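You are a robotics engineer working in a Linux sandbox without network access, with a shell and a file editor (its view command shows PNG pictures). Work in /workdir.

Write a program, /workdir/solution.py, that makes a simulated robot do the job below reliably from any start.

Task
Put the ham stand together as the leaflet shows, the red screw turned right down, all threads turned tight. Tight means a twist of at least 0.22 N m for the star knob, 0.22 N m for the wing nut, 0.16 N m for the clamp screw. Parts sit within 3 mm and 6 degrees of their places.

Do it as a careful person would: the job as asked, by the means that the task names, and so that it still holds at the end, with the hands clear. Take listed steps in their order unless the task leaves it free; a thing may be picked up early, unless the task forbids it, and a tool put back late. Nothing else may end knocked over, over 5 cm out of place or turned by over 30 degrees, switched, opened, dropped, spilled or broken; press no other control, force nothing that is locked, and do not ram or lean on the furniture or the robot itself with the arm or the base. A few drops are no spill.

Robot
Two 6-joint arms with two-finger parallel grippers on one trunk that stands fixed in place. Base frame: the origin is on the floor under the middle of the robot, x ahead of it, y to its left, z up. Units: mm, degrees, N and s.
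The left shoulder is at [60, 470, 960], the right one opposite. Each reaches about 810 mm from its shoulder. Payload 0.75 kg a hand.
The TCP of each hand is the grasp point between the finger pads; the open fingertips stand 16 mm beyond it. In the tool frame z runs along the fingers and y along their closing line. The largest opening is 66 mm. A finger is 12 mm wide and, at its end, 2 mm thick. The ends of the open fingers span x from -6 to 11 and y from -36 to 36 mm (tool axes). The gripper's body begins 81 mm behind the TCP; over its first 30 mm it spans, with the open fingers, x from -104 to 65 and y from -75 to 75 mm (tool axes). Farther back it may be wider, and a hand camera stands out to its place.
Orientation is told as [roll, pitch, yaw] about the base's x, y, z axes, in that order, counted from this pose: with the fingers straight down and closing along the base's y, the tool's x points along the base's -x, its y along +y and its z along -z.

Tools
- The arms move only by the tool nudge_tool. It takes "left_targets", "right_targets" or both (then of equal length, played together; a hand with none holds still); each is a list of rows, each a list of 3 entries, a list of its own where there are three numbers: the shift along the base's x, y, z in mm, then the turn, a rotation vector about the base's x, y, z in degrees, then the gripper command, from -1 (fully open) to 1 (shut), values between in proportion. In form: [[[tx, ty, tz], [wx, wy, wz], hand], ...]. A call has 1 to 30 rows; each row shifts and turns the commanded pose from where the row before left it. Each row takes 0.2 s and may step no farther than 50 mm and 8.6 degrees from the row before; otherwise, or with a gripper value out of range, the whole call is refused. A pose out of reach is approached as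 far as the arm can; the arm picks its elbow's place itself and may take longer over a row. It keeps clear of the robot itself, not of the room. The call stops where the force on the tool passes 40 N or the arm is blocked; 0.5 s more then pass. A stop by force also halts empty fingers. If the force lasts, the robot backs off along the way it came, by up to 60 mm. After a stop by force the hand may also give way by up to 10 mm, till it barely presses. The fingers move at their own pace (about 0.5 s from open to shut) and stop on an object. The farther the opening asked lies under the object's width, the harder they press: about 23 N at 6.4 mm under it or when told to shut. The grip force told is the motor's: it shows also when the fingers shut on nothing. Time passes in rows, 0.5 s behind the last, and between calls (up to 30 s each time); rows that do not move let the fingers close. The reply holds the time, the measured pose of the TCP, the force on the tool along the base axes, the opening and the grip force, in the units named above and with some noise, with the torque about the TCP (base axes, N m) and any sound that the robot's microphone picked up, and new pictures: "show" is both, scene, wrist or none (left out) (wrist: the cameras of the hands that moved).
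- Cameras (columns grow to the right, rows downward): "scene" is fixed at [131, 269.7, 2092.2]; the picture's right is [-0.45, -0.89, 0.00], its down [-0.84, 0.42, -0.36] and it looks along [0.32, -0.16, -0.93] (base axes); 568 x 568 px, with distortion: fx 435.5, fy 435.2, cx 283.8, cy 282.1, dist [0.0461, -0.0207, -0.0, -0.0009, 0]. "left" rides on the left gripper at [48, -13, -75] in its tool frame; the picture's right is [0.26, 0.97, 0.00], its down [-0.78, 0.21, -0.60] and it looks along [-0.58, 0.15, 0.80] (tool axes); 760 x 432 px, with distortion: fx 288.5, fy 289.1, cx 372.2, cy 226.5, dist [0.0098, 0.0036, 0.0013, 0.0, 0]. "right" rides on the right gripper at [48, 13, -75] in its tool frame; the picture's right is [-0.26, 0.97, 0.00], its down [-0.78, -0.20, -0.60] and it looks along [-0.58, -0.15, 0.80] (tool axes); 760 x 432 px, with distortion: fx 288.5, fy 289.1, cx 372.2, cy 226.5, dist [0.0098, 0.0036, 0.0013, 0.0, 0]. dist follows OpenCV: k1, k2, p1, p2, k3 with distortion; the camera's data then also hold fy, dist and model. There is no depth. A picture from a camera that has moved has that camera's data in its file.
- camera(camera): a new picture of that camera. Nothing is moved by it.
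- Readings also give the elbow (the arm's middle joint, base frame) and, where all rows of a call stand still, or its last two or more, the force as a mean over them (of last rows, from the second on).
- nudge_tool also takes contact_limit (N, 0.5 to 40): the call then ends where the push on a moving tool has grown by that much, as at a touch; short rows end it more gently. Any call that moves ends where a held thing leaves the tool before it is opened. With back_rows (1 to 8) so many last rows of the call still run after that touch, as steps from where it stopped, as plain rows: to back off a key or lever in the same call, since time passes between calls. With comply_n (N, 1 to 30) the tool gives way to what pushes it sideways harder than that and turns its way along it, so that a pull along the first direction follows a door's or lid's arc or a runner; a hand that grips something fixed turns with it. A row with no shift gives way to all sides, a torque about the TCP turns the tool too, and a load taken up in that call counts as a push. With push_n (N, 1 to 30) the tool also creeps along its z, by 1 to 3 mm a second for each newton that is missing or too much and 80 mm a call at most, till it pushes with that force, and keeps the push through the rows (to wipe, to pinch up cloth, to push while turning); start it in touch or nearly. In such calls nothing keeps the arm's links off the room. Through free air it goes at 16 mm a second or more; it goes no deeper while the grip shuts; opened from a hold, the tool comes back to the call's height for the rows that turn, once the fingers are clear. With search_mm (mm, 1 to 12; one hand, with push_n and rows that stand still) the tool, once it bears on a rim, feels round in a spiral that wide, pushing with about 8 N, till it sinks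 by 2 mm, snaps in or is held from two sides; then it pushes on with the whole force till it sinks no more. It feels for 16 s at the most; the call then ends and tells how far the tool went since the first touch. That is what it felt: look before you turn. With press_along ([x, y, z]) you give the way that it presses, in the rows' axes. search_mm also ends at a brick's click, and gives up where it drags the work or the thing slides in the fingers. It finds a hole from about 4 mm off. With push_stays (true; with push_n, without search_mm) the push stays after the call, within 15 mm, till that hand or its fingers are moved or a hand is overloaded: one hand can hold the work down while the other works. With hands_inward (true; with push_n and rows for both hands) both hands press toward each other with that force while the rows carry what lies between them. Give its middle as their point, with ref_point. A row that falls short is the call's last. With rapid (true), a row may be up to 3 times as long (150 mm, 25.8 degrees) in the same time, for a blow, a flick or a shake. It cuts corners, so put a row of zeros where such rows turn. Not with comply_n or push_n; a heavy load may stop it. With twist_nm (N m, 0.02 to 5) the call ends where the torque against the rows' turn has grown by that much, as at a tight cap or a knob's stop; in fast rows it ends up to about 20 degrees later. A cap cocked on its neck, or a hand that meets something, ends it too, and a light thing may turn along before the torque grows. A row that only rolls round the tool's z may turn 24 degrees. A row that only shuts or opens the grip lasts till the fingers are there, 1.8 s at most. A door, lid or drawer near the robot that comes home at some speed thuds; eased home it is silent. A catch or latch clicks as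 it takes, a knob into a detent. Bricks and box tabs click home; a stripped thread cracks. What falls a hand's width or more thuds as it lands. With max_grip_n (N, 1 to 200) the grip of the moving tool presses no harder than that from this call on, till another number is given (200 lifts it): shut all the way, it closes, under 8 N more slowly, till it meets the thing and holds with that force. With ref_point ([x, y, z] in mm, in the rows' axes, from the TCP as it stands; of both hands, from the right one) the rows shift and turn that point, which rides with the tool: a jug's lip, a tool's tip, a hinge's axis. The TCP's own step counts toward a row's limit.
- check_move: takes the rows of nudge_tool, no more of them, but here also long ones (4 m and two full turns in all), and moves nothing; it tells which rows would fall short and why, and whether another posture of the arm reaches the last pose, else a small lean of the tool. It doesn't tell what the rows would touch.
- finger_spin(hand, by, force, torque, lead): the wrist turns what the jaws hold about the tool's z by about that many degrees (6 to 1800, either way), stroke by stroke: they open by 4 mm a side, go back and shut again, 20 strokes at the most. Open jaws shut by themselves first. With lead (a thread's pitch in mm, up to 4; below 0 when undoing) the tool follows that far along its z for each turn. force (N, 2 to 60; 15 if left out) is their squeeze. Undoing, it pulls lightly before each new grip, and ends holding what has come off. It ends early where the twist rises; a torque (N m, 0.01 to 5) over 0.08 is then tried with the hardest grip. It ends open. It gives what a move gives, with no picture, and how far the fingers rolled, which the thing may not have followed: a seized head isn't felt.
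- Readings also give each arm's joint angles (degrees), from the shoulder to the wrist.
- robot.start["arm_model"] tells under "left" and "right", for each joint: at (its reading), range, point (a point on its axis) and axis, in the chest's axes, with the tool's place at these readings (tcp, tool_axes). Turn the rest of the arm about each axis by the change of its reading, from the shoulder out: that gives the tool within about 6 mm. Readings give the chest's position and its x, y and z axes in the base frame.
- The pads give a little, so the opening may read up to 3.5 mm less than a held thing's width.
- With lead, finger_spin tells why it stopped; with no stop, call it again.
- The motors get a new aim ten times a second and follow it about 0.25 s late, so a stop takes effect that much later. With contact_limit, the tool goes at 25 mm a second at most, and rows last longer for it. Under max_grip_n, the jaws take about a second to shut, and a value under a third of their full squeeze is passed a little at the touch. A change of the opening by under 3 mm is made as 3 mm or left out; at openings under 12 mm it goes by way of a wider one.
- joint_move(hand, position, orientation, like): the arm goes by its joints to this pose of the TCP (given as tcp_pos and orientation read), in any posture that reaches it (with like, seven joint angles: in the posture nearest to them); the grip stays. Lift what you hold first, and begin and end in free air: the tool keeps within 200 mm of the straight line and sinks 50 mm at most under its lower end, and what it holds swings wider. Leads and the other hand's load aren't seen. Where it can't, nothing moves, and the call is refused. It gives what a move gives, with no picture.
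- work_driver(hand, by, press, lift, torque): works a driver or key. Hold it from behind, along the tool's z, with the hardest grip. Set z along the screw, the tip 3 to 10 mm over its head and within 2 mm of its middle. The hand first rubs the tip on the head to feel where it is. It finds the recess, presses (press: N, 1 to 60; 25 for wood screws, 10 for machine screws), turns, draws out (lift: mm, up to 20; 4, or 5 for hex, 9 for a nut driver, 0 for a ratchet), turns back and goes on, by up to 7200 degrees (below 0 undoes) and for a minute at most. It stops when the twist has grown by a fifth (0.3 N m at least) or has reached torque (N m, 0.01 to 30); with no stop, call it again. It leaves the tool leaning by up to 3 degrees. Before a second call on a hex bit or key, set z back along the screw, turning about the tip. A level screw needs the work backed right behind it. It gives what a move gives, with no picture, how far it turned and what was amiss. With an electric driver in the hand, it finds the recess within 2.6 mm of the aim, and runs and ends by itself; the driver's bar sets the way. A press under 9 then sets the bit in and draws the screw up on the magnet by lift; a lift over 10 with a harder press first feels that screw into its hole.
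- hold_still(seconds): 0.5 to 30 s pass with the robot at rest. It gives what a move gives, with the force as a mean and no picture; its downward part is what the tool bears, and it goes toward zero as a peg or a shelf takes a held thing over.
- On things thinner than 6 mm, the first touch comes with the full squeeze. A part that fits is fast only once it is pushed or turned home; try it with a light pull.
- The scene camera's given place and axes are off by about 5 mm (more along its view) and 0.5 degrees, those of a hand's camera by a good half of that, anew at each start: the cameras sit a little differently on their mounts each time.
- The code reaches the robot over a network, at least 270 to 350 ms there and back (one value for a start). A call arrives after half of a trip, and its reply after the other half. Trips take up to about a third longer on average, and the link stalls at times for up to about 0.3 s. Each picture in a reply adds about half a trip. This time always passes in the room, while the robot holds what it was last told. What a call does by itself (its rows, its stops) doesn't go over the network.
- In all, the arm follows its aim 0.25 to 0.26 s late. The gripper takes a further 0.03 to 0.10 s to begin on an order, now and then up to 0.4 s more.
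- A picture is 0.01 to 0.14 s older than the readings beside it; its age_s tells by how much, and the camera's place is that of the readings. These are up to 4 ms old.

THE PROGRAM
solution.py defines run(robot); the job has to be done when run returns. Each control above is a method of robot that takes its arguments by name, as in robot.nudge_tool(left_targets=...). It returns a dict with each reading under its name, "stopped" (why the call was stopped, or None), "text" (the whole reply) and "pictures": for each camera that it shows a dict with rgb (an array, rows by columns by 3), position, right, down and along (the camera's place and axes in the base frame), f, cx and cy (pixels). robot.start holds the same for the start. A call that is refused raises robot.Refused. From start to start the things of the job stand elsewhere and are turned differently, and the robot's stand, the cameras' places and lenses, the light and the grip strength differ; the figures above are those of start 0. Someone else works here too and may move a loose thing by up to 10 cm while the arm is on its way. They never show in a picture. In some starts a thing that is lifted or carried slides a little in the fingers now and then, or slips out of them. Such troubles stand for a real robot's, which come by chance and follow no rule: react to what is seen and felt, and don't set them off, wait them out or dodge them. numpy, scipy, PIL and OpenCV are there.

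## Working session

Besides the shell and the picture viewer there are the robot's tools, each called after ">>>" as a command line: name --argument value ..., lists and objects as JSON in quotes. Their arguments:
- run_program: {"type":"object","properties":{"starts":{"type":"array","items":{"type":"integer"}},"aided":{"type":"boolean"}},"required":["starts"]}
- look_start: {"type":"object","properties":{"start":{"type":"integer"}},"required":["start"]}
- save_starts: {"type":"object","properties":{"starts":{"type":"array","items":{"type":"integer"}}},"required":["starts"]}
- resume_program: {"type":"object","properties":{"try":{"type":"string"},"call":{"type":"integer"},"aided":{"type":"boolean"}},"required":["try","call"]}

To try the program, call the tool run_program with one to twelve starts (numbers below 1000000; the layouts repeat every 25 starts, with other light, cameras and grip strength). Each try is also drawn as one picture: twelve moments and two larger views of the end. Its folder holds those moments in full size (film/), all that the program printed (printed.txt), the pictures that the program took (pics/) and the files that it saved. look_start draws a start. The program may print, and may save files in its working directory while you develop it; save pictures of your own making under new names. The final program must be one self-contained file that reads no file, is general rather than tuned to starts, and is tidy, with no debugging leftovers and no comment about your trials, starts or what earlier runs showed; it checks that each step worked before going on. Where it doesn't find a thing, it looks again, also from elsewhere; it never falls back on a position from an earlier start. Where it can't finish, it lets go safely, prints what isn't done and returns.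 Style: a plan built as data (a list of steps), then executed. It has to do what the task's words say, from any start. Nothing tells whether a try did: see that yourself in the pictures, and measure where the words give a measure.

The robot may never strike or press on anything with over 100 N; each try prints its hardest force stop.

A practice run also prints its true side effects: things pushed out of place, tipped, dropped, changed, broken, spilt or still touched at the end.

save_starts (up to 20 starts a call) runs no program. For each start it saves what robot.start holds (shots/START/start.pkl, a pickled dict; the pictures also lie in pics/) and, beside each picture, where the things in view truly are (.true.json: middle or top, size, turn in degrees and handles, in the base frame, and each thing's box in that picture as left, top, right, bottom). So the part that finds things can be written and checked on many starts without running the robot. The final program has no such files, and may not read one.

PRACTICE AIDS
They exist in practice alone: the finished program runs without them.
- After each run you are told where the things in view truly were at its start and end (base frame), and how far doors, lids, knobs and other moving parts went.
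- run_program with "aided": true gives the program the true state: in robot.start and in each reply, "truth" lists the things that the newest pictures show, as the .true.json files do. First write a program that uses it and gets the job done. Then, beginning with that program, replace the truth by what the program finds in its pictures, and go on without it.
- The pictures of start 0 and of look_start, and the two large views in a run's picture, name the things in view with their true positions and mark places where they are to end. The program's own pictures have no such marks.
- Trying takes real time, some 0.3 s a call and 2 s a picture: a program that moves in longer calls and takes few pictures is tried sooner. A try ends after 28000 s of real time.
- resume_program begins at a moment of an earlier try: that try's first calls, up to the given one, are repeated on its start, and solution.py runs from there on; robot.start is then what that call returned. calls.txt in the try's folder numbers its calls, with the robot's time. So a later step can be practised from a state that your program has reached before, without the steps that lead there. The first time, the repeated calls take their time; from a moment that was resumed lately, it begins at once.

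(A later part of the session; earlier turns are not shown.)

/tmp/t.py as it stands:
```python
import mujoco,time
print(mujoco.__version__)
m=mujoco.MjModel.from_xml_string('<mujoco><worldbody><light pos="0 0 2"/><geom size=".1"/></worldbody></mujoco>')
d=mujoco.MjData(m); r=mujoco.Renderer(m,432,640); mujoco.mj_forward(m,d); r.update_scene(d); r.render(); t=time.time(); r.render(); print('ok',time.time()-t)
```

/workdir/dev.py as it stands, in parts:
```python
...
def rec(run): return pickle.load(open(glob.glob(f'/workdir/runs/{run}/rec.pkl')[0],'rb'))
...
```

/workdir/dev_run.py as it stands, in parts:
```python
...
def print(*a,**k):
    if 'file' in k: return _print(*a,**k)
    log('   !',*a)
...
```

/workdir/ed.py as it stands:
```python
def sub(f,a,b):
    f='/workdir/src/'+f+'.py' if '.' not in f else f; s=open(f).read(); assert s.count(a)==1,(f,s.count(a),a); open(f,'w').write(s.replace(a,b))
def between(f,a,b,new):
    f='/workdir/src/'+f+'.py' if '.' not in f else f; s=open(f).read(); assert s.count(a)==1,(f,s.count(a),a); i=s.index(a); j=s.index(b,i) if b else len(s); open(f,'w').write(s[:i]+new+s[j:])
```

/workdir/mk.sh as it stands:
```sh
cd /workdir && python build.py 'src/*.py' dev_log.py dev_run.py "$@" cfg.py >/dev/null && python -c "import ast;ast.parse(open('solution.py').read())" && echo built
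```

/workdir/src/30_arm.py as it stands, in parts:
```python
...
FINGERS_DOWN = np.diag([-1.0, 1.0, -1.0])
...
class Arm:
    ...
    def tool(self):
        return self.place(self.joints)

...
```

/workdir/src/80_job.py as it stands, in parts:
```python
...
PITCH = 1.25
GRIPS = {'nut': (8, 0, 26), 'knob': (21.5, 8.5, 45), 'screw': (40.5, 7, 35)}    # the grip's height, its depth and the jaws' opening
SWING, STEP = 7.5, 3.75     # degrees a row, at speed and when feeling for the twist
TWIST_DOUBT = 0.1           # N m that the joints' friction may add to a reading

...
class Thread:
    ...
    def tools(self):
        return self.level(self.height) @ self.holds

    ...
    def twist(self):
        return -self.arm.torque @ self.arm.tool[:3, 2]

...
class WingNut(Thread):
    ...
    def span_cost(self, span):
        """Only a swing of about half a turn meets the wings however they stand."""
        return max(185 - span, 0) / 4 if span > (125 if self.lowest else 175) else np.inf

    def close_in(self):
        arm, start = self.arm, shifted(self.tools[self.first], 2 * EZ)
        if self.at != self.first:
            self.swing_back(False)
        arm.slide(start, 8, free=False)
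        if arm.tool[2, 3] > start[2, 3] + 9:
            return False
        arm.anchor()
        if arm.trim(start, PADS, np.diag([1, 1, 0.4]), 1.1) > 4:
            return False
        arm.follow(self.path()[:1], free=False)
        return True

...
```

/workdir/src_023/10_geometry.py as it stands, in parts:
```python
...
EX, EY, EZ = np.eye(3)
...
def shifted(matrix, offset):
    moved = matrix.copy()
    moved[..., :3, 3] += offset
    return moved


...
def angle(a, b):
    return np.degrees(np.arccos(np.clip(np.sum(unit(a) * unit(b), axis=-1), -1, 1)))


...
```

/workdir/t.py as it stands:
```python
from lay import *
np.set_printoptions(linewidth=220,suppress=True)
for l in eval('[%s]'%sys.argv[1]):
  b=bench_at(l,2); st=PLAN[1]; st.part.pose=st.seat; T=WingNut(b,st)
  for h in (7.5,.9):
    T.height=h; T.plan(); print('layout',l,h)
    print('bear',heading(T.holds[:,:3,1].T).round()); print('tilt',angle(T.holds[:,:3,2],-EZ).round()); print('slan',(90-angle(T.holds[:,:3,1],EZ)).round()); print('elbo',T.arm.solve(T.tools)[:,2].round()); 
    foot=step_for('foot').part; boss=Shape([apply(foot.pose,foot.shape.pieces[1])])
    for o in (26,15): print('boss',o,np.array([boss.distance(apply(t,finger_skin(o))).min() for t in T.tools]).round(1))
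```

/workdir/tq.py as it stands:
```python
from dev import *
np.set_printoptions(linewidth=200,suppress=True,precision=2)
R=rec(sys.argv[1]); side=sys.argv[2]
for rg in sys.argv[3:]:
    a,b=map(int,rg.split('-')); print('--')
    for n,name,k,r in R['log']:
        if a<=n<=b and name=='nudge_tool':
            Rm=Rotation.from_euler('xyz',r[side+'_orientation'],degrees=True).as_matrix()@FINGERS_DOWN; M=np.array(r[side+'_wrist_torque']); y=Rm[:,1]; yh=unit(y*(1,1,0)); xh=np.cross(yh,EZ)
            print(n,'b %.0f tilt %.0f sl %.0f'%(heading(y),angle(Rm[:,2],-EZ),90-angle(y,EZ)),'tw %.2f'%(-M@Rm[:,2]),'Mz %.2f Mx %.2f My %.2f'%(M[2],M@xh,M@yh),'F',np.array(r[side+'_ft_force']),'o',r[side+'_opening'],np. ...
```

```bash
cd /workdir; for r in 100 118 110; do echo == $r; grep -E "lean|turning|STEP" runs/024_start$r/log.txt | cut -c1-200; done
```

```text
== 100
[72 177] STEP 0 cradle foot on the studs
[119 257] STEP 1 far wing nut
[190 378]   turning right tilt [35. 27. 21. 21. 18. 16. 25.] slant [-3.  5.  5.  5. 10. 15.  8.] elbow [49. 53. 54. 55. 48. 44. 50.] span 187.50 h 7.7 to 1.0
[310 644]   turning right tilt [35. 27. 21. 21. 18. 16. 25.] slant [-3.  5.  5.  5. 10. 15.  8.] elbow [49. 53. 54. 55. 48. 44. 50.] span 187.50 h 0.6 to 0.0
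[330 684]   lean 0 132 to 135 M 37 55 open 12.50 13.00 F [16.9  6.8  3. ] [10.2 -7.8 -0.3]
[356 718]   lean 12 -0 to 66 M -39 -7 18 21 26 29 21 16 15 9 10 6 4 14 33 37 41 38 74 open 16.10 16.50 F [ 1.  -1.3 10.8] [-1.3  0.1  0.7]
[366 738] STEP 2 near wing nut
[429 842]   turning right tilt [5. 5. 5. 5. 5. 5. 5.] slant [0. 0. 0. 0. 0. 0. 0.] elbow [54. 58. 60. 61. 60. 58. 54.] span 187.50 h 7.7 to 0.0
[537 1129]   lean 0 15 to 21 M 2 38 43 open 14.70 15.00 F [ 3.1  1.9 11.9] [ 0.5  0.5 -0.9]
[551 1145]   lean 0 0 to 22 M -2 2 14 26 36 37 47 open 14.30 15.20 F [4.5 2.6 4. ] [ 1.1 -0.6 -0.5]
== 118
[178 453] STEP 0 cradle foot on the studs
[216 520] STEP 1 far wing nut
[279 646]   turning right tilt [ 7.  7. 10. 11. 10. 10. 10.] slant [-5. -5. -5. -3.  0.  0.  0.] elbow [52. 51. 49. 53. 54. 56. 52.] span 187.50 h 7.5 to 0.0
[364 908]   lean 0 171 to 174 M -1 42 open 14.00 14.00 F [-1.8 -0.8 11.9] [-2.7 -0.1 -0.3]
[386 938]   lean 0 0 to 59 M 7 23 24 20 16 15 5 6 5 16 28 32 29 36 35 37 43 open 15.10 15.10 F [8.4 5.3 4. ] [0.2 1.4 0.4]
[396 957] STEP 2 near wing nut
[460 1081]   turning right tilt [10. 10. 10. 10. 10. 10. 10.] slant [0. 0. 0. 0. 0. 0. 0.] elbow [76. 80. 81. 79. 75. 69. 63.] span 187.50 h 7.7 to 0.0
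[549 1368]   lean 0 178 to 186 M -8 39 42 50 open 13.70 14.00 F [-8.1 -8.8  5. ] [ 0.4 -3.1  0. ]
[560 1387]   lean 0 -0 to 10 M -2 18 34 48 open 14.00 14.00 F [-0.2 -2.2 11.7] [-0.  -0.1 -0. ]
== 110
[93 232] STEP 0 cradle foot on the studs
[131 306] STEP 1 far wing nut
[211 445]   turning right tilt [34. 35. 26. 26. 26. 25.] slant [-13.   2.   8.   7.   7.  15.] elbow [46. 54. 52. 60. 54. 48.] span 150.00 h 8.4 to 1.0
[260 543]   turning right tilt [37. 33. 24. 21. 25. 22.] slant [-13.   3.   5.   5.   5.  15.] elbow [48. 51. 52. 51. 52. 47.] span 150.00 h 5.6 to 1.0
[273 565]   lean 13 35 to 52 M 2 32 31 30 26 19 open 15.00 15.90 F [-3.9 -4.8  1.6] [ 1.4 -0.3  0.9]
[315 615]   lean 0 -0 to 131 M 5 5 4 -1 5 9 6 5 9 8 11 9 10 7 16 11 4 15 10 10 8 14 19 14 22 19 19 15 19 18 16 17 16 16 20 18 open 16.20 15.00 F [-2.3 -5.1  2.1] [ 1.1 -0.7 -0.4]
[379 749]   turning right tilt [33. 35. 29. 21. 24. 24.] slant [-15.   0.   8.   5.   5.  13.] elbow [44. 52. 56. 52. 54. 51.] span 157.50 h 3.5 to 1.0
[404 809]   turning right tilt [33. 30. 30. 21. 24. 24.] slant [-15.  -5.  10.   5.   5.  13.] elbow [44. 54. 55. 52. 54. 51.] span 157.50 h 3.2 to 1.0
[456 920]   turning right tilt [33. 30. 26. 21. 24. 24.] slant [-15.  -5.   8.   7.   5.  13.] elbow [44. 54. 50. 52. 54. 51.] span 157.50 h 1.6 to 1.0
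[474 959]   turning right tilt [33. 30. 30. 21. 24. 24.] slant [-15.  -5.  10.   5.   5.  13.] elbow [44. 54. 55. 52. 54. 51.] span 157.50 h 1.8 to 1.0
[493 1002]   turning right tilt [33. 35. 29. 21. 24. 27.] slant [-15.   0.   8.   5.   5.  10.] elbow [44. 51. 56. 52. 54. 48.] span 150.00 h 1.6 to 1.0
[516 1054]   turning right tilt [21. 28. 33. 24. 21. 25. 22.] slant [-20. -13.   3.   5.   5.   5.  15.] elbow [47. 47. 52. 53. 52. 53. 49.] span 180.00 h 1.5 to 0.0
[524 1077]   lean 0 171 to 175 M -0 47 open 14.10 14.40 F [-4.8 -6.4  5.2] [ 3.  -0.8  4.3]
[534 1094]   lean 0 -0 to 10 M 5 31 36 52 open 15.30 15.90 F [-3.4 -4.3  4.1] [-1.1  1.3  2.3]
[544 1112] STEP 2 near wing nut
[610 1232]   turning right tilt [ 5.  5.  5. 11. 10. 10. 10.] slant [-5. -5. -5. -5. -2.  0.  0.] elbow [52. 52. 52. 62. 60. 58. 52.] span 187.50 h 7.5 to 0.0
[677 1362]   lean 0 86 to 186 M -17 26 19 26 25 21 11 11 10 12 14 13 9 17 12 17 16 11 21 22 18 22 20 21 23 26 21 20 open 14.10 13.80 F [-6.2 -9.3  3.6] [-2.4  1.7 -0.6]
[752 1540]   lean 0 42 to 47 M -7 34 57 open 15.30 15.30 F [-3.7 -5.6  2.6] [-0.4  0.9 -0.5]
[774 1566]   lean 0 -0 to 55 M 7 24 21 18 15 11 9 -7 12 16 33 31 37 40 41 48 open 15.30 14.70 F [ 2.4  1.3 11.1] [ 2.  -1.6 -0.9]
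```

```bash
cd /workdir; python tq.py 024_start100 right 327-330 337-356 | cut -c1-110; python tq.py 024_start118 right 369-386 556-560| cut -c1-110; python tq.py 024_start110 right 522-524 530-534 758-774| cut -c1-110
```

```text
--
327 b -175 tilt 35 sl -4 tw -0.10 Mz -0.02 Mx 0.15 My 0.02 F [4.8 3.6 4.5] o 26.4 [ 567.7 -146.1  959.4] 
328 b 53 tilt 18 sl 16 tw 0.41 Mz 0.35 Mx -0.41 My -0.09 F [8.1 3.8 4.9] o 12.8 [ 577.9 -152.9  960.4] ht hand
329 b 53 tilt 18 sl 16 tw 0.37 Mz 0.30 Mx -0.45 My -0.10 F [7.4 4.6 4.3] o 12.5 [ 577.9 -153.   960.5] 
330 b 50 tilt 18 sl 16 tw 0.56 Mz 0.43 Mx -0.39 My -0.38 F [16.9  6.8  3. ] o 13.0 [ 575.8 -153.9  960.9] 
--
337 b 96 tilt 22 sl 6 tw 0.05 Mz 0.04 Mx -0.05 My 0.07 F [5.9 3.7 4. ] o 26.0 [ 565.2 -143.9  961.5] 
338 b 95 tilt 22 sl 6 tw -0.28 Mz -0.43 Mx -0.36 My 0.16 F [6.1 2.  1.9] o 16.1 [ 565.3 -144.4  961.7] 
339 b 92 tilt 22 sl 6 tw -0.02 Mz -0.09 Mx -0.17 My 0.03 F [-5.4 -3.7  2.1] o 14.5 [ 566.2 -144.7  961.5] 
340 b 89 tilt 22 sl 6 tw 0.19 Mz 0.16 Mx -0.11 My -0.05 F [-5.2 -5.2  1.2] o 14.3 [ 566.  -144.7  961.6] 
341 b 85 tilt 22 sl 6 tw 0.26 Mz 0.18 Mx -0.26 My -0.03 F [-3.2 -3.3  0.5] o 14.5 [ 566.  -144.6  961.6] 
342 b 81 tilt 22 sl 6 tw 0.28 Mz 0.24 Mx -0.13 My -0.06 F [-5.8 -5.1  1.8] o 14.7 [ 565.7 -144.5  961.7] 
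343 b 77 tilt 22 sl 7 tw 0.32 Mz 0.24 Mx -0.22 My -0.16 F [-5.9 -5.7  1.5] o 15.2 [ 565.3 -144.8  961.6] 
344 b 73 tilt 21 sl 8 tw 0.25 Mz 0.18 Mx -0.21 My -0.07 F [-8.8 -6.4  2.8] o 15.4 [ 565.7 -145.1  961.5] 
345 b 70 tilt 20 sl 9 tw 0.26 Mz 0.15 Mx -0.40 My 0.00 F [-3.7 -3.8  8.7] o 15.6 [ 566.6 -145.7  961.4] 
346 b 66 tilt 20 sl 11 tw 0.25 Mz 0.15 Mx -0.39 My -0.02 F [ 0.7 -0.2 10.9] o 15.8 [ 566.8 -146.5  961.2] 
347 b 62 tilt 19 sl 13 tw 0.18 Mz 0.09 Mx -0.42 My -0.00 F [-0.5 -1.1  8.3] o 16.1 [ 567.6 -147.5  961.3] 
348 b 58 tilt 18 sl 15 tw 0.13 Mz 0.07 Mx -0.19 My -0.13 F [-5.2 -4.6  1.8] o 16.1 [ 567.5 -148.3  961.2] 
349 b 54 tilt 18 sl 16 tw 0.12 Mz 0.07 Mx -0.31 My -0.03 F [-2.7 -3.   4.5] o 16.1 [ 567.4 -148.8  961. ] 
350 b 50 tilt 17 sl 16 tw 0.06 Mz 0.03 Mx -0.15 My -0.07 F [-5.4 -5.3  2.6] o 15.8 [ 567.7 -149.7  960.9] 
351 b 47 tilt 17 sl 16 tw 0.17 Mz 0.12 Mx -0.24 My -0.14 F [-7.3 -4.9  3.5] o 15.6 [ 567.8 -150.2  960.6] 
352 b 43 tilt 16 sl 16 tw 0.37 Mz 0.29 Mx -0.30 My -0.30 F [-6.8 -5.5  3. ] o 15.8 [ 567.5 -150.1  960.6] 
353 b 40 tilt 16 sl 16 tw 0.40 Mz 0.35 Mx -0.25 My -0.24 F [-8.4 -5.7  3.2] o 15.8 [ 566.5 -149.2  960.6] 
354 b 36 tilt 17 sl 16 tw 0.42 Mz 0.39 Mx -0.22 My -0.23 F [-9.3 -6.1  4.3] o 15.8 [ 565.9 -148.8  960.7] 
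355 b 32 tilt 18 sl 16 tw 0.39 Mz 0.38 Mx -0.29 My -0.25 F [-1.  -0.6  9.9] o 16.1 [ 565.4 -148.3  960.3] 
356 b 30 tilt 18 sl 16 tw 0.75 Mz 0.69 Mx -0.22 My -0.46 F [ 1.  -1.3 10.8] o 16.5 [ 565.1 -148.1  960.1] 
--
369 b -89 tilt 8 sl -4 tw 0.02 Mz 0.02 Mx 0.09 My -0.09 F [ 0.  -0.3  5.3] o 26.0 [ 513.2 -144.5  957.6] 
370 b -89 tilt 8 sl -4 tw 0.11 Mz 0.09 Mx 0.28 My -0.13 F [0.8 0.3 8.9] o 15.1 [ 513.6 -144.5  957.2] 
371 b -92 tilt 8 sl -3 tw 0.27 Mz 0.23 Mx 0.32 My 0.03 F [ 0.9 -0.9  8.3] o 15.1 [ 513.9 -144.2  957.3] 
372 b -95 tilt 8 sl -4 tw 0.27 Mz 0.24 Mx 0.26 My 0.03 F [-0.3 -1.2  6.1] o 15.1 [ 513.9 -144.1  957.3] 
373 b -99 tilt 8 sl -4 tw 0.23 Mz 0.19 Mx 0.30 My 0.08 F [ 0.7 -0.1  6.2] o 15.4 [ 514.  -143.8  957.3] 
374 b -103 tilt 8 sl -4 tw 0.19 Mz 0.16 Mx 0.25 My 0.05 F [-1.2 -1.5  5.7] o 15.4 [ 513.9 -143.5  957.4] 
375 b -107 tilt 8 sl -4 tw 0.19 Mz 0.15 Mx 0.26 My 0.07 F [0.5 0.3 5.5] o 15.1 [ 513.9 -143.3  957.4] 
376 b -111 tilt 8 sl -4 tw 0.10 Mz 0.06 Mx 0.26 My 0.05 F [-0.9 -1.2  4.8] o 15.1 [ 513.6 -142.7  957.5] 
377 b -114 tilt 9 sl -5 tw 0.09 Mz 0.05 Mx 0.20 My 0.14 F [-2.5 -1.4  4.3] o 14.8 [ 513.7 -142.6  957.5] 
378 b -118 tilt 9 sl -5 tw 0.07 Mz 0.05 Mx 0.09 My 0.06 F [-2.  -2.7  4.4] o 14.6 [ 513.4 -142.2  957.6] 
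379 b -122 tilt 8 sl -5 tw 0.20 Mz 0.16 Mx 0.22 My 0.15 F [-5.1 -4.4  3. ] o 14.3 [ 513.4 -142.2  957.7] 
380 b -125 tilt 7 sl -5 tw 0.32 Mz 0.28 Mx 0.25 My 0.19 F [-6.2 -4.5  1.8] o 14.6 [ 513.6 -142.1  957.7] 
381 b -129 tilt 6 sl -5 tw 0.38 Mz 0.35 Mx 0.37 My 0.10 F [-3.5 -2.4  3.8] o 14.6 [ 514.  -141.9  957.8] 
382 b -133 tilt 6 sl -5 tw 0.32 Mz 0.30 Mx 0.22 My 0.18 F [-3.5 -4.3  3.6] o 15.1 [ 514.  -141.8  957.7] 
383 b -136 tilt 6 sl -6 tw 0.38 Mz 0.36 Mx 0.21 My 0.24 F [-3.1 -3.   5.1] o 15.4 [ 514.3 -142.   957.5] 
384 b -140 tilt 6 sl -6 tw 0.37 Mz 0.35 Mx 0.27 My 0.37 F [1.3 0.3 4.4] o 15.4 [ 514.5 -142.1  957.4] 
385 b -144 tilt 7 sl -6 tw 0.40 Mz 0.39 Mx 0.42 My 0.41 F [2.7 3.  8. ] o 15.1 [ 514.8 -142.1  957.3] 
386 b -147 tilt 8 sl -6 tw 0.44 Mz 0.45 Mx 0.39 My 0.39 F [8.4 5.3 4. ] o 15.1 [ 514.8 -142.2  957.5] 
--
556 b -171 tilt 9 sl -1 tw 0.09 Mz 0.13 Mx 0.25 My 0.14 F [ 1.1 -1.2 11.1] o 26.6 [ 429.4 -143.8  957.1] 
557 b -171 tilt 9 sl -1 tw -0.02 Mz -0.01 Mx 0.09 My 0.13 F [-1.9 -2.9  8.4] o 14.0 [ 428.5 -143.2  956.8] 
558 b -174 tilt 9 sl -2 tw 0.19 Mz 0.23 Mx 0.28 My 0.04 F [ 0.3 -1.8 10.1] o 14.0 [ 428.6 -143.5  956.8] 
559 b -178 tilt 9 sl -1 tw 0.35 Mz 0.40 Mx 0.35 My 0.19 F [-0.9 -1.9 11.4] o 14.0 [ 428.5 -144.   957.1] 
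560 b 179 tilt 9 sl -2 tw 0.50 Mz 0.54 Mx 0.29 My 0.24 F [-0.2 -2.2 11.7] o 14.0 [ 428.5 -143.9  957.1] 
--
522 b 70 tilt 30 sl 18 tw -0.05 Mz -0.08 Mx -0.14 My 0.14 F [1.7 2.  3.3] o 14.1 [503.9 -35.3 975.2] ht hand):
523 b 70 tilt 30 sl 18 tw 0.00 Mz -0.04 Mx -0.17 My 0.13 F [1.5 2.7 3.4] o 14.1 [503.9 -35.3 975.2] 
524 b 66 tilt 29 sl 19 tw 0.47 Mz 0.40 Mx -0.17 My -0.19 F [-4.8 -6.4  5.2] o 14.4 [504.1 -35.6 974.6] 
--
530 b -120 tilt 25 sl -24 tw -0.05 Mz -0.06 Mx 0.14 My 0.04 F [4.  2.8 5.6] o 26.1 [503.8 -39.6 968. ] 
531 b -120 tilt 25 sl -24 tw 0.05 Mz 0.09 Mx 0.11 My -0.05 F [4.1 2.8 3.6] o 15.3 [503.9 -39.3 968.3] 
532 b -124 tilt 25 sl -24 tw 0.34 Mz 0.33 Mx 0.24 My 0.15 F [-0.7 -1.8  7.8] o 15.6 [503.8 -39.3 968.1] 
533 b -127 tilt 25 sl -24 tw 0.38 Mz 0.34 Mx 0.18 My 0.24 F [ 1.2  0.8 11. ] o 15.9 [503.7 -39.1 968.1] 
534 b -132 tilt 26 sl -24 tw 0.53 Mz 0.45 Mx -0.03 My 0.29 F [-3.4 -4.3  4.1] o 15.9 [503.3 -39.3 968.2] 
--
758 b -98 tilt 9 sl -8 tw 0.03 Mz 0.02 Mx 0.13 My -0.02 F [2.9 3.5 3.7] o 26.7 [418.2 -33.2 962. ] 
759 b -98 tilt 10 sl -9 tw 0.07 Mz 0.07 Mx 0.06 My 0.01 F [-1.8 -1.1 -0.7] o 15.3 [418.1 -34.  961.7] 
760 b -101 tilt 10 sl -9 tw 0.25 Mz 0.22 Mx 0.25 My 0.09 F [ 1.  -0.5  7.4] o 15.3 [418.5 -33.7 961.6] 
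761 b -105 tilt 10 sl -9 tw 0.21 Mz 0.19 Mx 0.29 My 0.03 F [0.7 0.5 5.9] o 15.3 [418.4 -33.5 961.6] 
762 b -109 tilt 10 sl -9 tw 0.18 Mz 0.15 Mx 0.42 My 0.03 F [ 2.7  1.6 10.2] o 15.3 [418.8 -33.4 961.7] 
763 b -113 tilt 10 sl -10 tw 0.16 Mz 0.13 Mx 0.37 My 0.04 F [2.6 2.  9.5] o 15.3 [419.  -33.2 961.9] 
764 b -117 tilt 10 sl -10 tw 0.11 Mz 0.09 Mx 0.40 My 0.00 F [ 2.1  2.6 10.3] o 15.3 [419.4 -33.3 962. ] 
765 b -121 tilt 10 sl -10 tw 0.09 Mz 0.07 Mx 0.37 My 0.04 F [2.5 2.5 9.7] o 15.0 [419.5 -33.3 962.1] 
766 b -125 tilt 10 sl -10 tw -0.07 Mz -0.09 Mx 0.33 My 0.03 F [1.8 1.3 8. ] o 14.7 [419.9 -33.6 961.9] 
767 b -128 tilt 11 sl -10 tw 0.13 Mz 0.11 Mx 0.31 My 0.04 F [2.3 0.8 9.3] o 14.4 [420.1 -33.7 961.9] 
768 b -132 tilt 11 sl -10 tw 0.17 Mz 0.15 Mx 0.24 My 0.06 F [-2.9 -5.8  2.2] o 14.4 [420.1 -33.9 962. ] 
769 b -135 tilt 10 sl -10 tw 0.33 Mz 0.31 Mx 0.30 My 0.12 F [-4.5 -5.7  3.7] o 14.4 [420.1 -33.7 962. ] 
770 b -139 tilt 11 sl -10 tw 0.30 Mz 0.31 Mx 0.45 My -0.05 F [-3.3 -7.1  1.3] o 14.7 [419.9 -33.6 962. ] 
771 b -143 tilt 11 sl -10 tw 0.38 Mz 0.36 Mx 0.35 My 0.10 F [-4.1 -6.   0.3] o 14.7 [419.8 -33.6 962. ] 
772 b -146 tilt 10 sl -10 tw 0.40 Mz 0.40 Mx 0.39 My 0.01 F [-3.6 -7.   1.5] o 14.7 [419.7 -33.4 962. ] 
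773 b -150 tilt 10 sl -11 tw 0.42 Mz 0.39 Mx 0.39 My 0.19 F [-2.5 -5.5  1.3] o 14.7 [419.7 -33.3 962. ] 
774 b -154 tilt 11 sl -11 tw 0.51 Mz 0.45 Mx 0.51 My 0.40 F [ 2.4  1.3 11.1] o 14.7 [419.8 -33.1 962.1] 
```

```bash
cd /workdir; cat > tq2.py <<'E'
from dev import *
for run in sys.argv[1:]:
    R=rec(run); print(run); out=[]
    for n,name,k,r in R['log']:
        if name=='nudge_tool' and 'twist_nm' in k:
            side='left' if 'left_targets' in k else 'right'
            Rm=Rotation.from_euler('xyz',r[side+'_orientation'],degrees=True).as_matrix()@FINGERS_DOWN; M=np.array(r[side+'_wrist_torque'])
            out.append('%s%d:%.0f/%.0f%s'%(side[0],angle(Rm[:,2],-EZ),-100*M@Rm[:,2],100*M[2],'!' if r['stopped'] else ''))
    print(' '.join(out))
E
python tq2.py 023_start13 023_start21 024_start100 024_start110 024_start122; python tq.py 024_start107 right 734-739 750-762 | cut -c1-130
```

```text
023_start13
l53:-2/9 l53:-5/7 l53:4/6 l53:13/8 l52:-3/12 l54:-3/6 l53:-6/8 l53:4/5 l53:-4/8 l53:2/13 l52:-18/11 l53:-3/10 l54:-8/4 l52:23/11 l53:-7/7 l53:9/11 l53:-18/8 l53:9/8 l53:-15/7 l53:-3/11 l53:-14/4 l53:11/10 l53:-2/12 l51:-17/-30! l52:36/43 l51:-24/-26! l49:21/42 l52:-26/-40! l49:10/32 l52:-0/-36! l51:-21/-27! l49:-22/-47! l48:39/59 l51:-10/-31! l49:1/8 l52:7/-22! l48:-2/3 l53:4/-21! l49:3/22 l52:-1/-21! l49:-0/18 l51:2/-22! l49:6/13 l53:12/-12! l48:4/21 l52:3/-22! l49:6/24 l52:8/-10! l49:11/15 l52:-4/-15! l52:-2/-4! l51:-6/-15! l49:24/29 l52:2/-13! l49:20/24 l53:8/-11! l50:43/50 l53:9/-6! l51:35/57 l44:4/11 l45:12/12 l45:-2/9 l45:10/13 l45:6/10 l45:8/9 l45:-0/11 l45:12/12 l45:5/15 l45:20/12 l45:1/14 l45:17/9 l44:5/9 l45:7/8 l44:9/12 l45:5/13 l45:7/11 l41:-15/-32! l40:53/78 l41:-5/-13! l41:37/47 l31:-2/11 l31:1/9 l33:6/9 l32:-10/10 l32:4/11 l32:-2/11 l32:-2/11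 l32:-7/6 l32:-2/10 l32:6/14 l32:-7/8 l32:-1/11 l32:-4/10 l36:-10/9 l37:-10/7 l37:-12/7 l37:-9/9 l37:-8/8 l36:-12/4 l37:-6/8 l36:-13/5 l37:-6/8 l36:-4/7 l36:-17/5 l37:-10/7 l36:-5/6 l37:-5/7 l37:-12/6 l36:-10/8 l36:-13/6 l37:-3/7 l37:-4/6 l36:-8/9 l37:-8/8 l37:-4/8 l38:-20/-25! l36:51/69 l48:-0/-9! l38:10/18 l48:-0/-10! l38:19/26 l48:4/-10! l38:22/22 l48:4/-11! l47:1/-15! l47:2/-10! l47:4/-8!
023_start21
l50:-11/8 l52:24/14 l51:-1/6 l51:-5/6 l51:13/12 l51:6/9 l51:-16/10 l51:-21/9 l52:7/9 l51:1/8 l51:-6/8 l51:-14/9 l51:6/10 l52:8/11 l51:-2/7 l51:-11/9 l52:6/12 l51:19/9 l51:-4/7 l51:-3/11 l47:23/8! l48:43/60 l49:13/-5! l48:48/83 l39:-11/8 l39:-10/7 l39:-1/10 l39:17/8 l40:20/10 l39:2/6 l39:6/12 l39:-7/3 l39:3/12 l40:2/7 l39:7/9 l39:-6/6 l39:3/13 l39:-3/11 l40:6/11 l37:-14/-24! l39:68/58 l33:-12/-21! l35:75/89 l28:-2/11 l28:2/7 l28:6/11 l28:1/10 l28:8/11 l28:-10/6 l29:11/9 l29:-3/8 l28:-5/6 l29:5/9 l28:-2/9 l28:1/9 l28:-3/3 l28:-7/6 l24:2/7 l24:2/10 l24:4/10 l24:1/7 l24:4/11 l24:3/11 l24:2/9 l24:2/10 l24:3/11 l25:4/11 l24:-1/5 l25:1/8 l24:4/10 l24:5/11 l24:5/10 l23:5/12 l24:1/8 l25:-21/-33! l25:-16/-27! l36:2/-10! l29:45/57 l35:-13/-28! l28:38/41 l35:-11/-30! l35:1/-13!
024_start100
r26:1/5 r27:3/10 r26:3/13 r27:1/7 r26:-1/7 r27:-3/10 r26:4/16 r27:-1/8 r26:-0/9 r26:9/17 r25:11/22 r25:11/19 r17:41/35! r6:11/12 r6:6/7 r6:12/12 r5:10/10 r5:7/7 r5:8/8 r5:6/6 r6:13/14 r5:8/9 r6:9/10 r5:7/9 r5:7/9 r5:29/29 r4:0/0!
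024_start110
r30:19/12 r30:17/9 r30:28/13 r31:14/7 r30:-0/-2! r27:20/10 r28:17/8 r27:27/15 r28:16/6 r28:33/15 r27:20/13 r27:32/16 r27:19/6 r28:21/10 r27:16/10 r27:16/9 r27:15/8 r27:17/7 r27:14/7 r27:22/11 r31:15/5 r30:-5/-8! r14:3/6 r14:6/8 r14:4/6 r13:8/8 r14:-24/-16! r13:8/12 r14:13/12 r14:9/12 r14:6/8 r14:4/8 r15:7/9 r14:6/10 r10:-8/-7!
024_start122
r30:44/17 r31:33/12 r30:38/14 r29:-4/-9! r29:48/19 r29:49/20 r29:44/17 r29:40/15 r29:50/15 r29:46/18 r30:-5/-10! r29:40/11 r29:46/16 r29:44/14 r29:-9/-13! r30:45/16 r31:25/11 r30:46/21 r31:27/12 r9:11/13 r9:11/11 r9:7/9 r9:9/12 r10:7/8 r10:11/9 r10:12/11 r10:9/8 r9:10/9 r8:3/7 r9:17/16 r9:10/9 r11:-7/-9!
--
734 b -173 tilt 47 sl -11 tw -0.05 Mz -0.03 Mx 0.04 My -0.03 F [-7.5 -3.8 -1.3] o 26.6 [ 601.4 -122.9  985.5] 
736 b -174 tilt 47 sl -13 tw 0.04 Mz 0.01 Mx -0.05 My -0.03 F [-3.4 -3.   1.1] o 26.9 [ 616.1 -108.8  966.1] 
737 b -174 tilt 47 sl -12 tw -0.21 Mz -0.09 Mx 0.23 My 0.10 F [14.8  3.   2.6] o 27.4 [ 614.5 -108.2  962.1] 
738 b -174 tilt 47 sl -12 tw -0.17 Mz -0.14 Mx 0.11 My 0.01 F [-0.5 -6.4 -1.1] o 27.4 [ 614.2 -108.5  961.9] 
739 b -172 tilt 45 sl -9 tw -0.14 Mz -0.16 Mx 0.06 My 0.13 F [13.4  0.9 -5.7] o 26.9 [ 598.  -123.9  962.5] 
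--
750 b 93 tilt 47 sl -2 tw 0.04 Mz 0.01 Mx -0.05 My 0.07 F [2.1 1.  1.5] o 25.6 [ 590.4  -94.  1013.4] 
751 b -165 tilt 48 sl -21 tw -0.02 Mz 0.01 Mx 0.07 My 0.06 F [2.4 0.6 2.6] o 25.6 [ 604.4 -128.8  989.2] 
752 b -165 tilt 48 sl -22 tw -0.08 Mz 0.01 Mx 0.10 My -0.05 F [9.2 3.  0.1] o 25.6 [ 605.6 -130.9  986.9] 
753 b -165 tilt 48 sl -22 tw 0.03 Mz 0.06 Mx -0.01 My -0.07 F [-7.8 -3.2 -1.3] o 25.6 [ 606.3 -102.3  966.5] 
754 b -166 tilt 49 sl -22 tw -0.09 Mz -0.01 Mx 0.10 My -0.04 F [4.1 1.  5.8] o 25.3 [607.6 -99.5 963. ] 
755 b -165 tilt 48 sl -22 tw -0.06 Mz -0.03 Mx 0.01 My -0.11 F [3.6 1.2 6.5] o 25.2 [605.7 -99.4 962.9] 
756 b -165 tilt 47 sl -22 tw -0.05 Mz 0.01 Mx 0.03 My -0.12 F [-0.9 -0.4  7.8] o 25.1 [604.6 -99.  963. ] 
757 b -164 tilt 47 sl -23 tw -0.05 Mz 0.04 Mx 0.06 My -0.13 F [-4.2  0.5  5.4] o 25.1 [605.  -98.9 963.3] 
758 b -165 tilt 46 sl -23 tw 0.00 Mz -0.01 Mx -0.06 My -0.10 F [-6.2 -0.5  5.8] o 25.2 [ 606.4 -100.1  963.4] 
759 b -165 tilt 46 sl -23 tw -0.05 Mz -0.03 Mx -0.03 My -0.17 F [2.5 3.9 7.8] o 25.1 [ 606.6 -100.   963.4] 
760 b -164 tilt 45 sl -22 tw -0.06 Mz -0.04 Mx -0.02 My -0.14 F [-5.6  0.4  6.7] o 25.1 [604.1 -99.8 963.5] 
761 b -167 tilt 48 sl -23 tw -0.13 Mz 0.02 Mx 0.18 My -0.07 F [ 3.6  1.1 11.7] o 25.1 [ 618.9 -115.8  962.9] 
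762 b -178 tilt 46 sl -17 tw -0.05 Mz -0.01 Mx 0.07 My 0.05 F [3.9 1.6 0.9] o 0.0 [ 619.5 -121.3  957.7] t hand): the held thing
```

```bash
cd /workdir
python - <<'E'
from ed import *
sub('80_job',"GRIPS = {'nut': (8, 0, 26)","GRIPS = {'nut': (12, 0, 26)")
sub('80_job',"return -self.arm.torque @ self.arm.tool[:3, 2]","return self.arm.torque[2]")
sub('80_job',"TWIST_DOUBT = 0.1 ","TWIST_DOUBT = 0.13")
sub('80_job',"shifted(self.tools[self.first], 2 * EZ)","shifted(self.tools[self.first], 6 * EZ)")
sub('80_job',"if arm.tool[2, 3] > start[2, 3] + 9:","if arm.tool[2, 3] > start[2, 3] + 7:")
sub('80_job',"span > (125 if","span > (135 if")
E
sh mk.sh; OPENBLAS_NUM_THREADS=1 timeout 500 python t.py 7,22,10
```

```text
built
layout 7 7.5
bear [-158. -165. -172.  180.  172.  165.  158.  150.  142.  135.  128.  120.  112.  105.   98.   90.   83.   75.   68.   60.]
tilt [43. 44. 47. 49. 49. 45. 42. 41. 41. 39. 38. 36. 37. 39. 40. 40. 39. 38. 36. 36.]
slan [-23. -20. -15. -10.  -5.   0.   5.   8.  10.  10.  10.   8.   7.   5.   5.   7.  10.  15.  18.  20.]
elbo [22. 30. 35. 41. 45. 44. 41. 43. 49. 51. 52. 51. 54. 54. 54. 51. 47. 45. 41. 36.]
boss 26 [3.  3.3 3.6 2.9 3.5 1.5 1.8 1.4 1.9 2.4 3.  3.9 4.9 6.  5.8 6.  6.  3.6 2.7 1.8]
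boss 15 [ 6.7  6.6  7.4  7.6  7.   4.9  3.5  3.8  4.6  5.3  5.8  5.8  4.3  4.7  5.3  4.1  2.9  3.6  2.5 -0.1]
layout 7 0.9
bear [-142. -150. -158. -165. -172.  180.  172.  165.  158.  150.  142.  135.  128.  120.  112.  105.   98.   90.   83.   75.   68.   60.   52.   45.   38.]
tilt [36. 37. 38. 40. 42. 46. 47. 45. 42. 41. 41. 39. 38. 36. 36. 35. 33. 32. 30. 30. 30. 30. 30. 30. 31.]
slan [-30. -28. -25. -20. -15. -10.  -5.   0.   5.   8.  10.  10.  10.  10.  10.  12.  15.  20.  23.  27.  28.  30.  30.  30.  30.]
elbo [27. 32. 31. 29. 32. 38. 43. 44. 41. 43. 49. 51. 52. 51. 52. 50. 46. 43. 39. 38. 36. 36. 34. 34. 37.]
boss 26 [ 3.2  1.   1.7  2.8  3.7  3.8  3.3  1.5  1.8  1.4  1.9  2.4  3.   4.   5.7  7.   9.1 11.1  9.9  8.9  8.   6.8  5.4  3.2  1.9]
boss 15 [4.8 5.2 5.3 6.8 7.7 7.4 6.9 4.9 3.5 3.8 4.6 5.3 5.8 6.6 6.6 8.1 9.4 8.9 7.4 7.8 8.4 6.8 4.6 2.9 2.2]
layout 22 7.5
bear [-158. -165. -172.  180.  172.  165.  158.  150.  142.  135.  128.  120.  113.  105.   98.   90.   83.   75.   68.   60.]
tilt [40. 41. 41. 40. 40. 39. 37. 35. 33. 31. 31. 30. 30. 30. 30. 30. 31. 31. 31. 30.]
slan [-18. -15. -10.  -5.   0.   5.   8.  10.  10.   8.   7.   3.   2.   0.   2.   3.   7.  10.  13.  15.]
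elbo [46. 50. 51. 52. 53. 52. 53. 52. 55. 56. 58. 59. 58. 55. 53. 51. 51. 51. 50. 46.]
boss 26 [4.3 4.5 5.  5.2 3.3 3.2 2.5 4.1 4.6 4.2 3.2 4.5 5.1 7.9 8.8 9.  6.6 5.8 4.9 2.8]
boss 15 [7.9 8.5 9.  8.6 7.3 5.7 5.2 7.  6.5 6.4 6.6 5.1 4.5 6.3 8.5 7.6 7.2 5.5 2.8 1.2]
layout 22 0.9
bear [-135. -142. -150. -158. -165. -172.  180.  172.  165.  158.  150.  142.  135.  128.  120.  113.  105.   98.   90.   83.   75.   68.   60.   53.   45.]
tilt [26. 26. 28. 31. 33. 36. 39. 40. 39. 37. 35. 33. 31. 31. 30. 30. 30. 30. 30. 31. 30. 28. 26. 24. 23.]
slan [-23. -22. -20. -18. -15. -10.  -5.   0.   5.   8.  10.  10.   8.   7.   3.   2.   0.   2.   3.   7.  10.  13.  17.  18.  20.]
elbo [41. 41. 42. 45. 46. 47. 50. 53. 52. 53. 52. 55. 56. 58. 59. 58. 55. 53. 51. 51. 49. 47. 45. 42. 42.]
boss 26 [3.2 2.  3.1 3.2 4.1 4.7 5.2 3.3 3.2 2.5 4.1 4.6 4.2 3.2 4.5 5.1 7.9 8.8 9.  6.6 6.5 5.7 3.9 2.5 0.9]
boss 15 [5.5 6.  6.1 6.6 7.7 8.6 8.5 7.3 5.7 5.2 7.  6.5 6.4 6.6 5.1 4.5 6.3 8.5 7.6 7.2 5.7 3.5 2.4 2.7 2.8]
layout 10 7.5
bear [-150. -158. -165. -172.  180.  172.  165.  158.  150.  142.  135.  128.  120.  112.  105.   98.   90.   83.   75.   68.   60.]
tilt [37. 38. 39. 38. 35. 32. 29. 27. 25. 25. 25. 25. 25. 27. 28. 30. 30. 31. 30. 28. 26.]
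slan [-13. -10.  -5.  -2.   0.   2.   3.   5.   5.   5.   5.   3.   2.   0.   0.   2.   3.   7.  10.  13.  15.]
elbo [46. 49. 50. 53. 54. 54. 52. 52. 53. 55. 57. 57. 56. 57. 56. 57. 54. 54. 52. 51. 47.]
boss 26 [6.7 6.7 7.1 6.9 4.9 4.8 3.6 3.2 3.7 3.7 3.7 3.8 5.2 5.8 8.2 8.8 9.  6.6 6.5 5.7 3.8]
boss 15 [10.2 10.1 11.1 11.1 10.   7.8  6.1  7.1  7.2  6.8  6.8  6.8  5.9  5.1  6.7  8.5  7.6  7.2  5.7  3.5  2.2]
layout 10 0.9
bear [-128. -135. -142. -150. -158. -165. -172.  180.  172.  165.  158.  150.  142.  135.  128.  120.  112.  105.   98.   90.   83.   75.   68.   60.   53.]
tilt [23. 25. 27. 28. 30. 30. 31. 30. 30. 29. 27. 25. 25. 25. 25. 25. 27. 28. 30. 30. 31. 30. 28. 26. 25.]
slan [-20. -20. -18. -17. -13. -10.  -7.  -3.   0.   3.   5.   5.   5.   5.   3.   2.   0.   0.   2.   3.   7.  10.  13.  17.  18.]
elbo [43. 47. 47. 50. 50. 51. 52. 53. 54. 52. 52. 53. 55. 57. 57. 56. 57. 56. 57. 54. 54. 52. 51. 50. 48.]
boss 26 [6.3 4.  4.2 4.2 5.2 5.4 5.7 5.3 4.7 3.6 3.2 3.7 3.7 3.7 3.8 5.2 5.8 8.2 8.8 9.  6.6 6.5 5.7 3.9 2.1]
boss 15 [7.8 7.  7.6 7.3 8.4 8.9 9.2 9.2 7.5 6.1 7.1 7.2 6.8 6.8 6.8 5.9 5.1 6.7 8.5 7.6 7.2 5.7 3.5 2.4 2.3]
```

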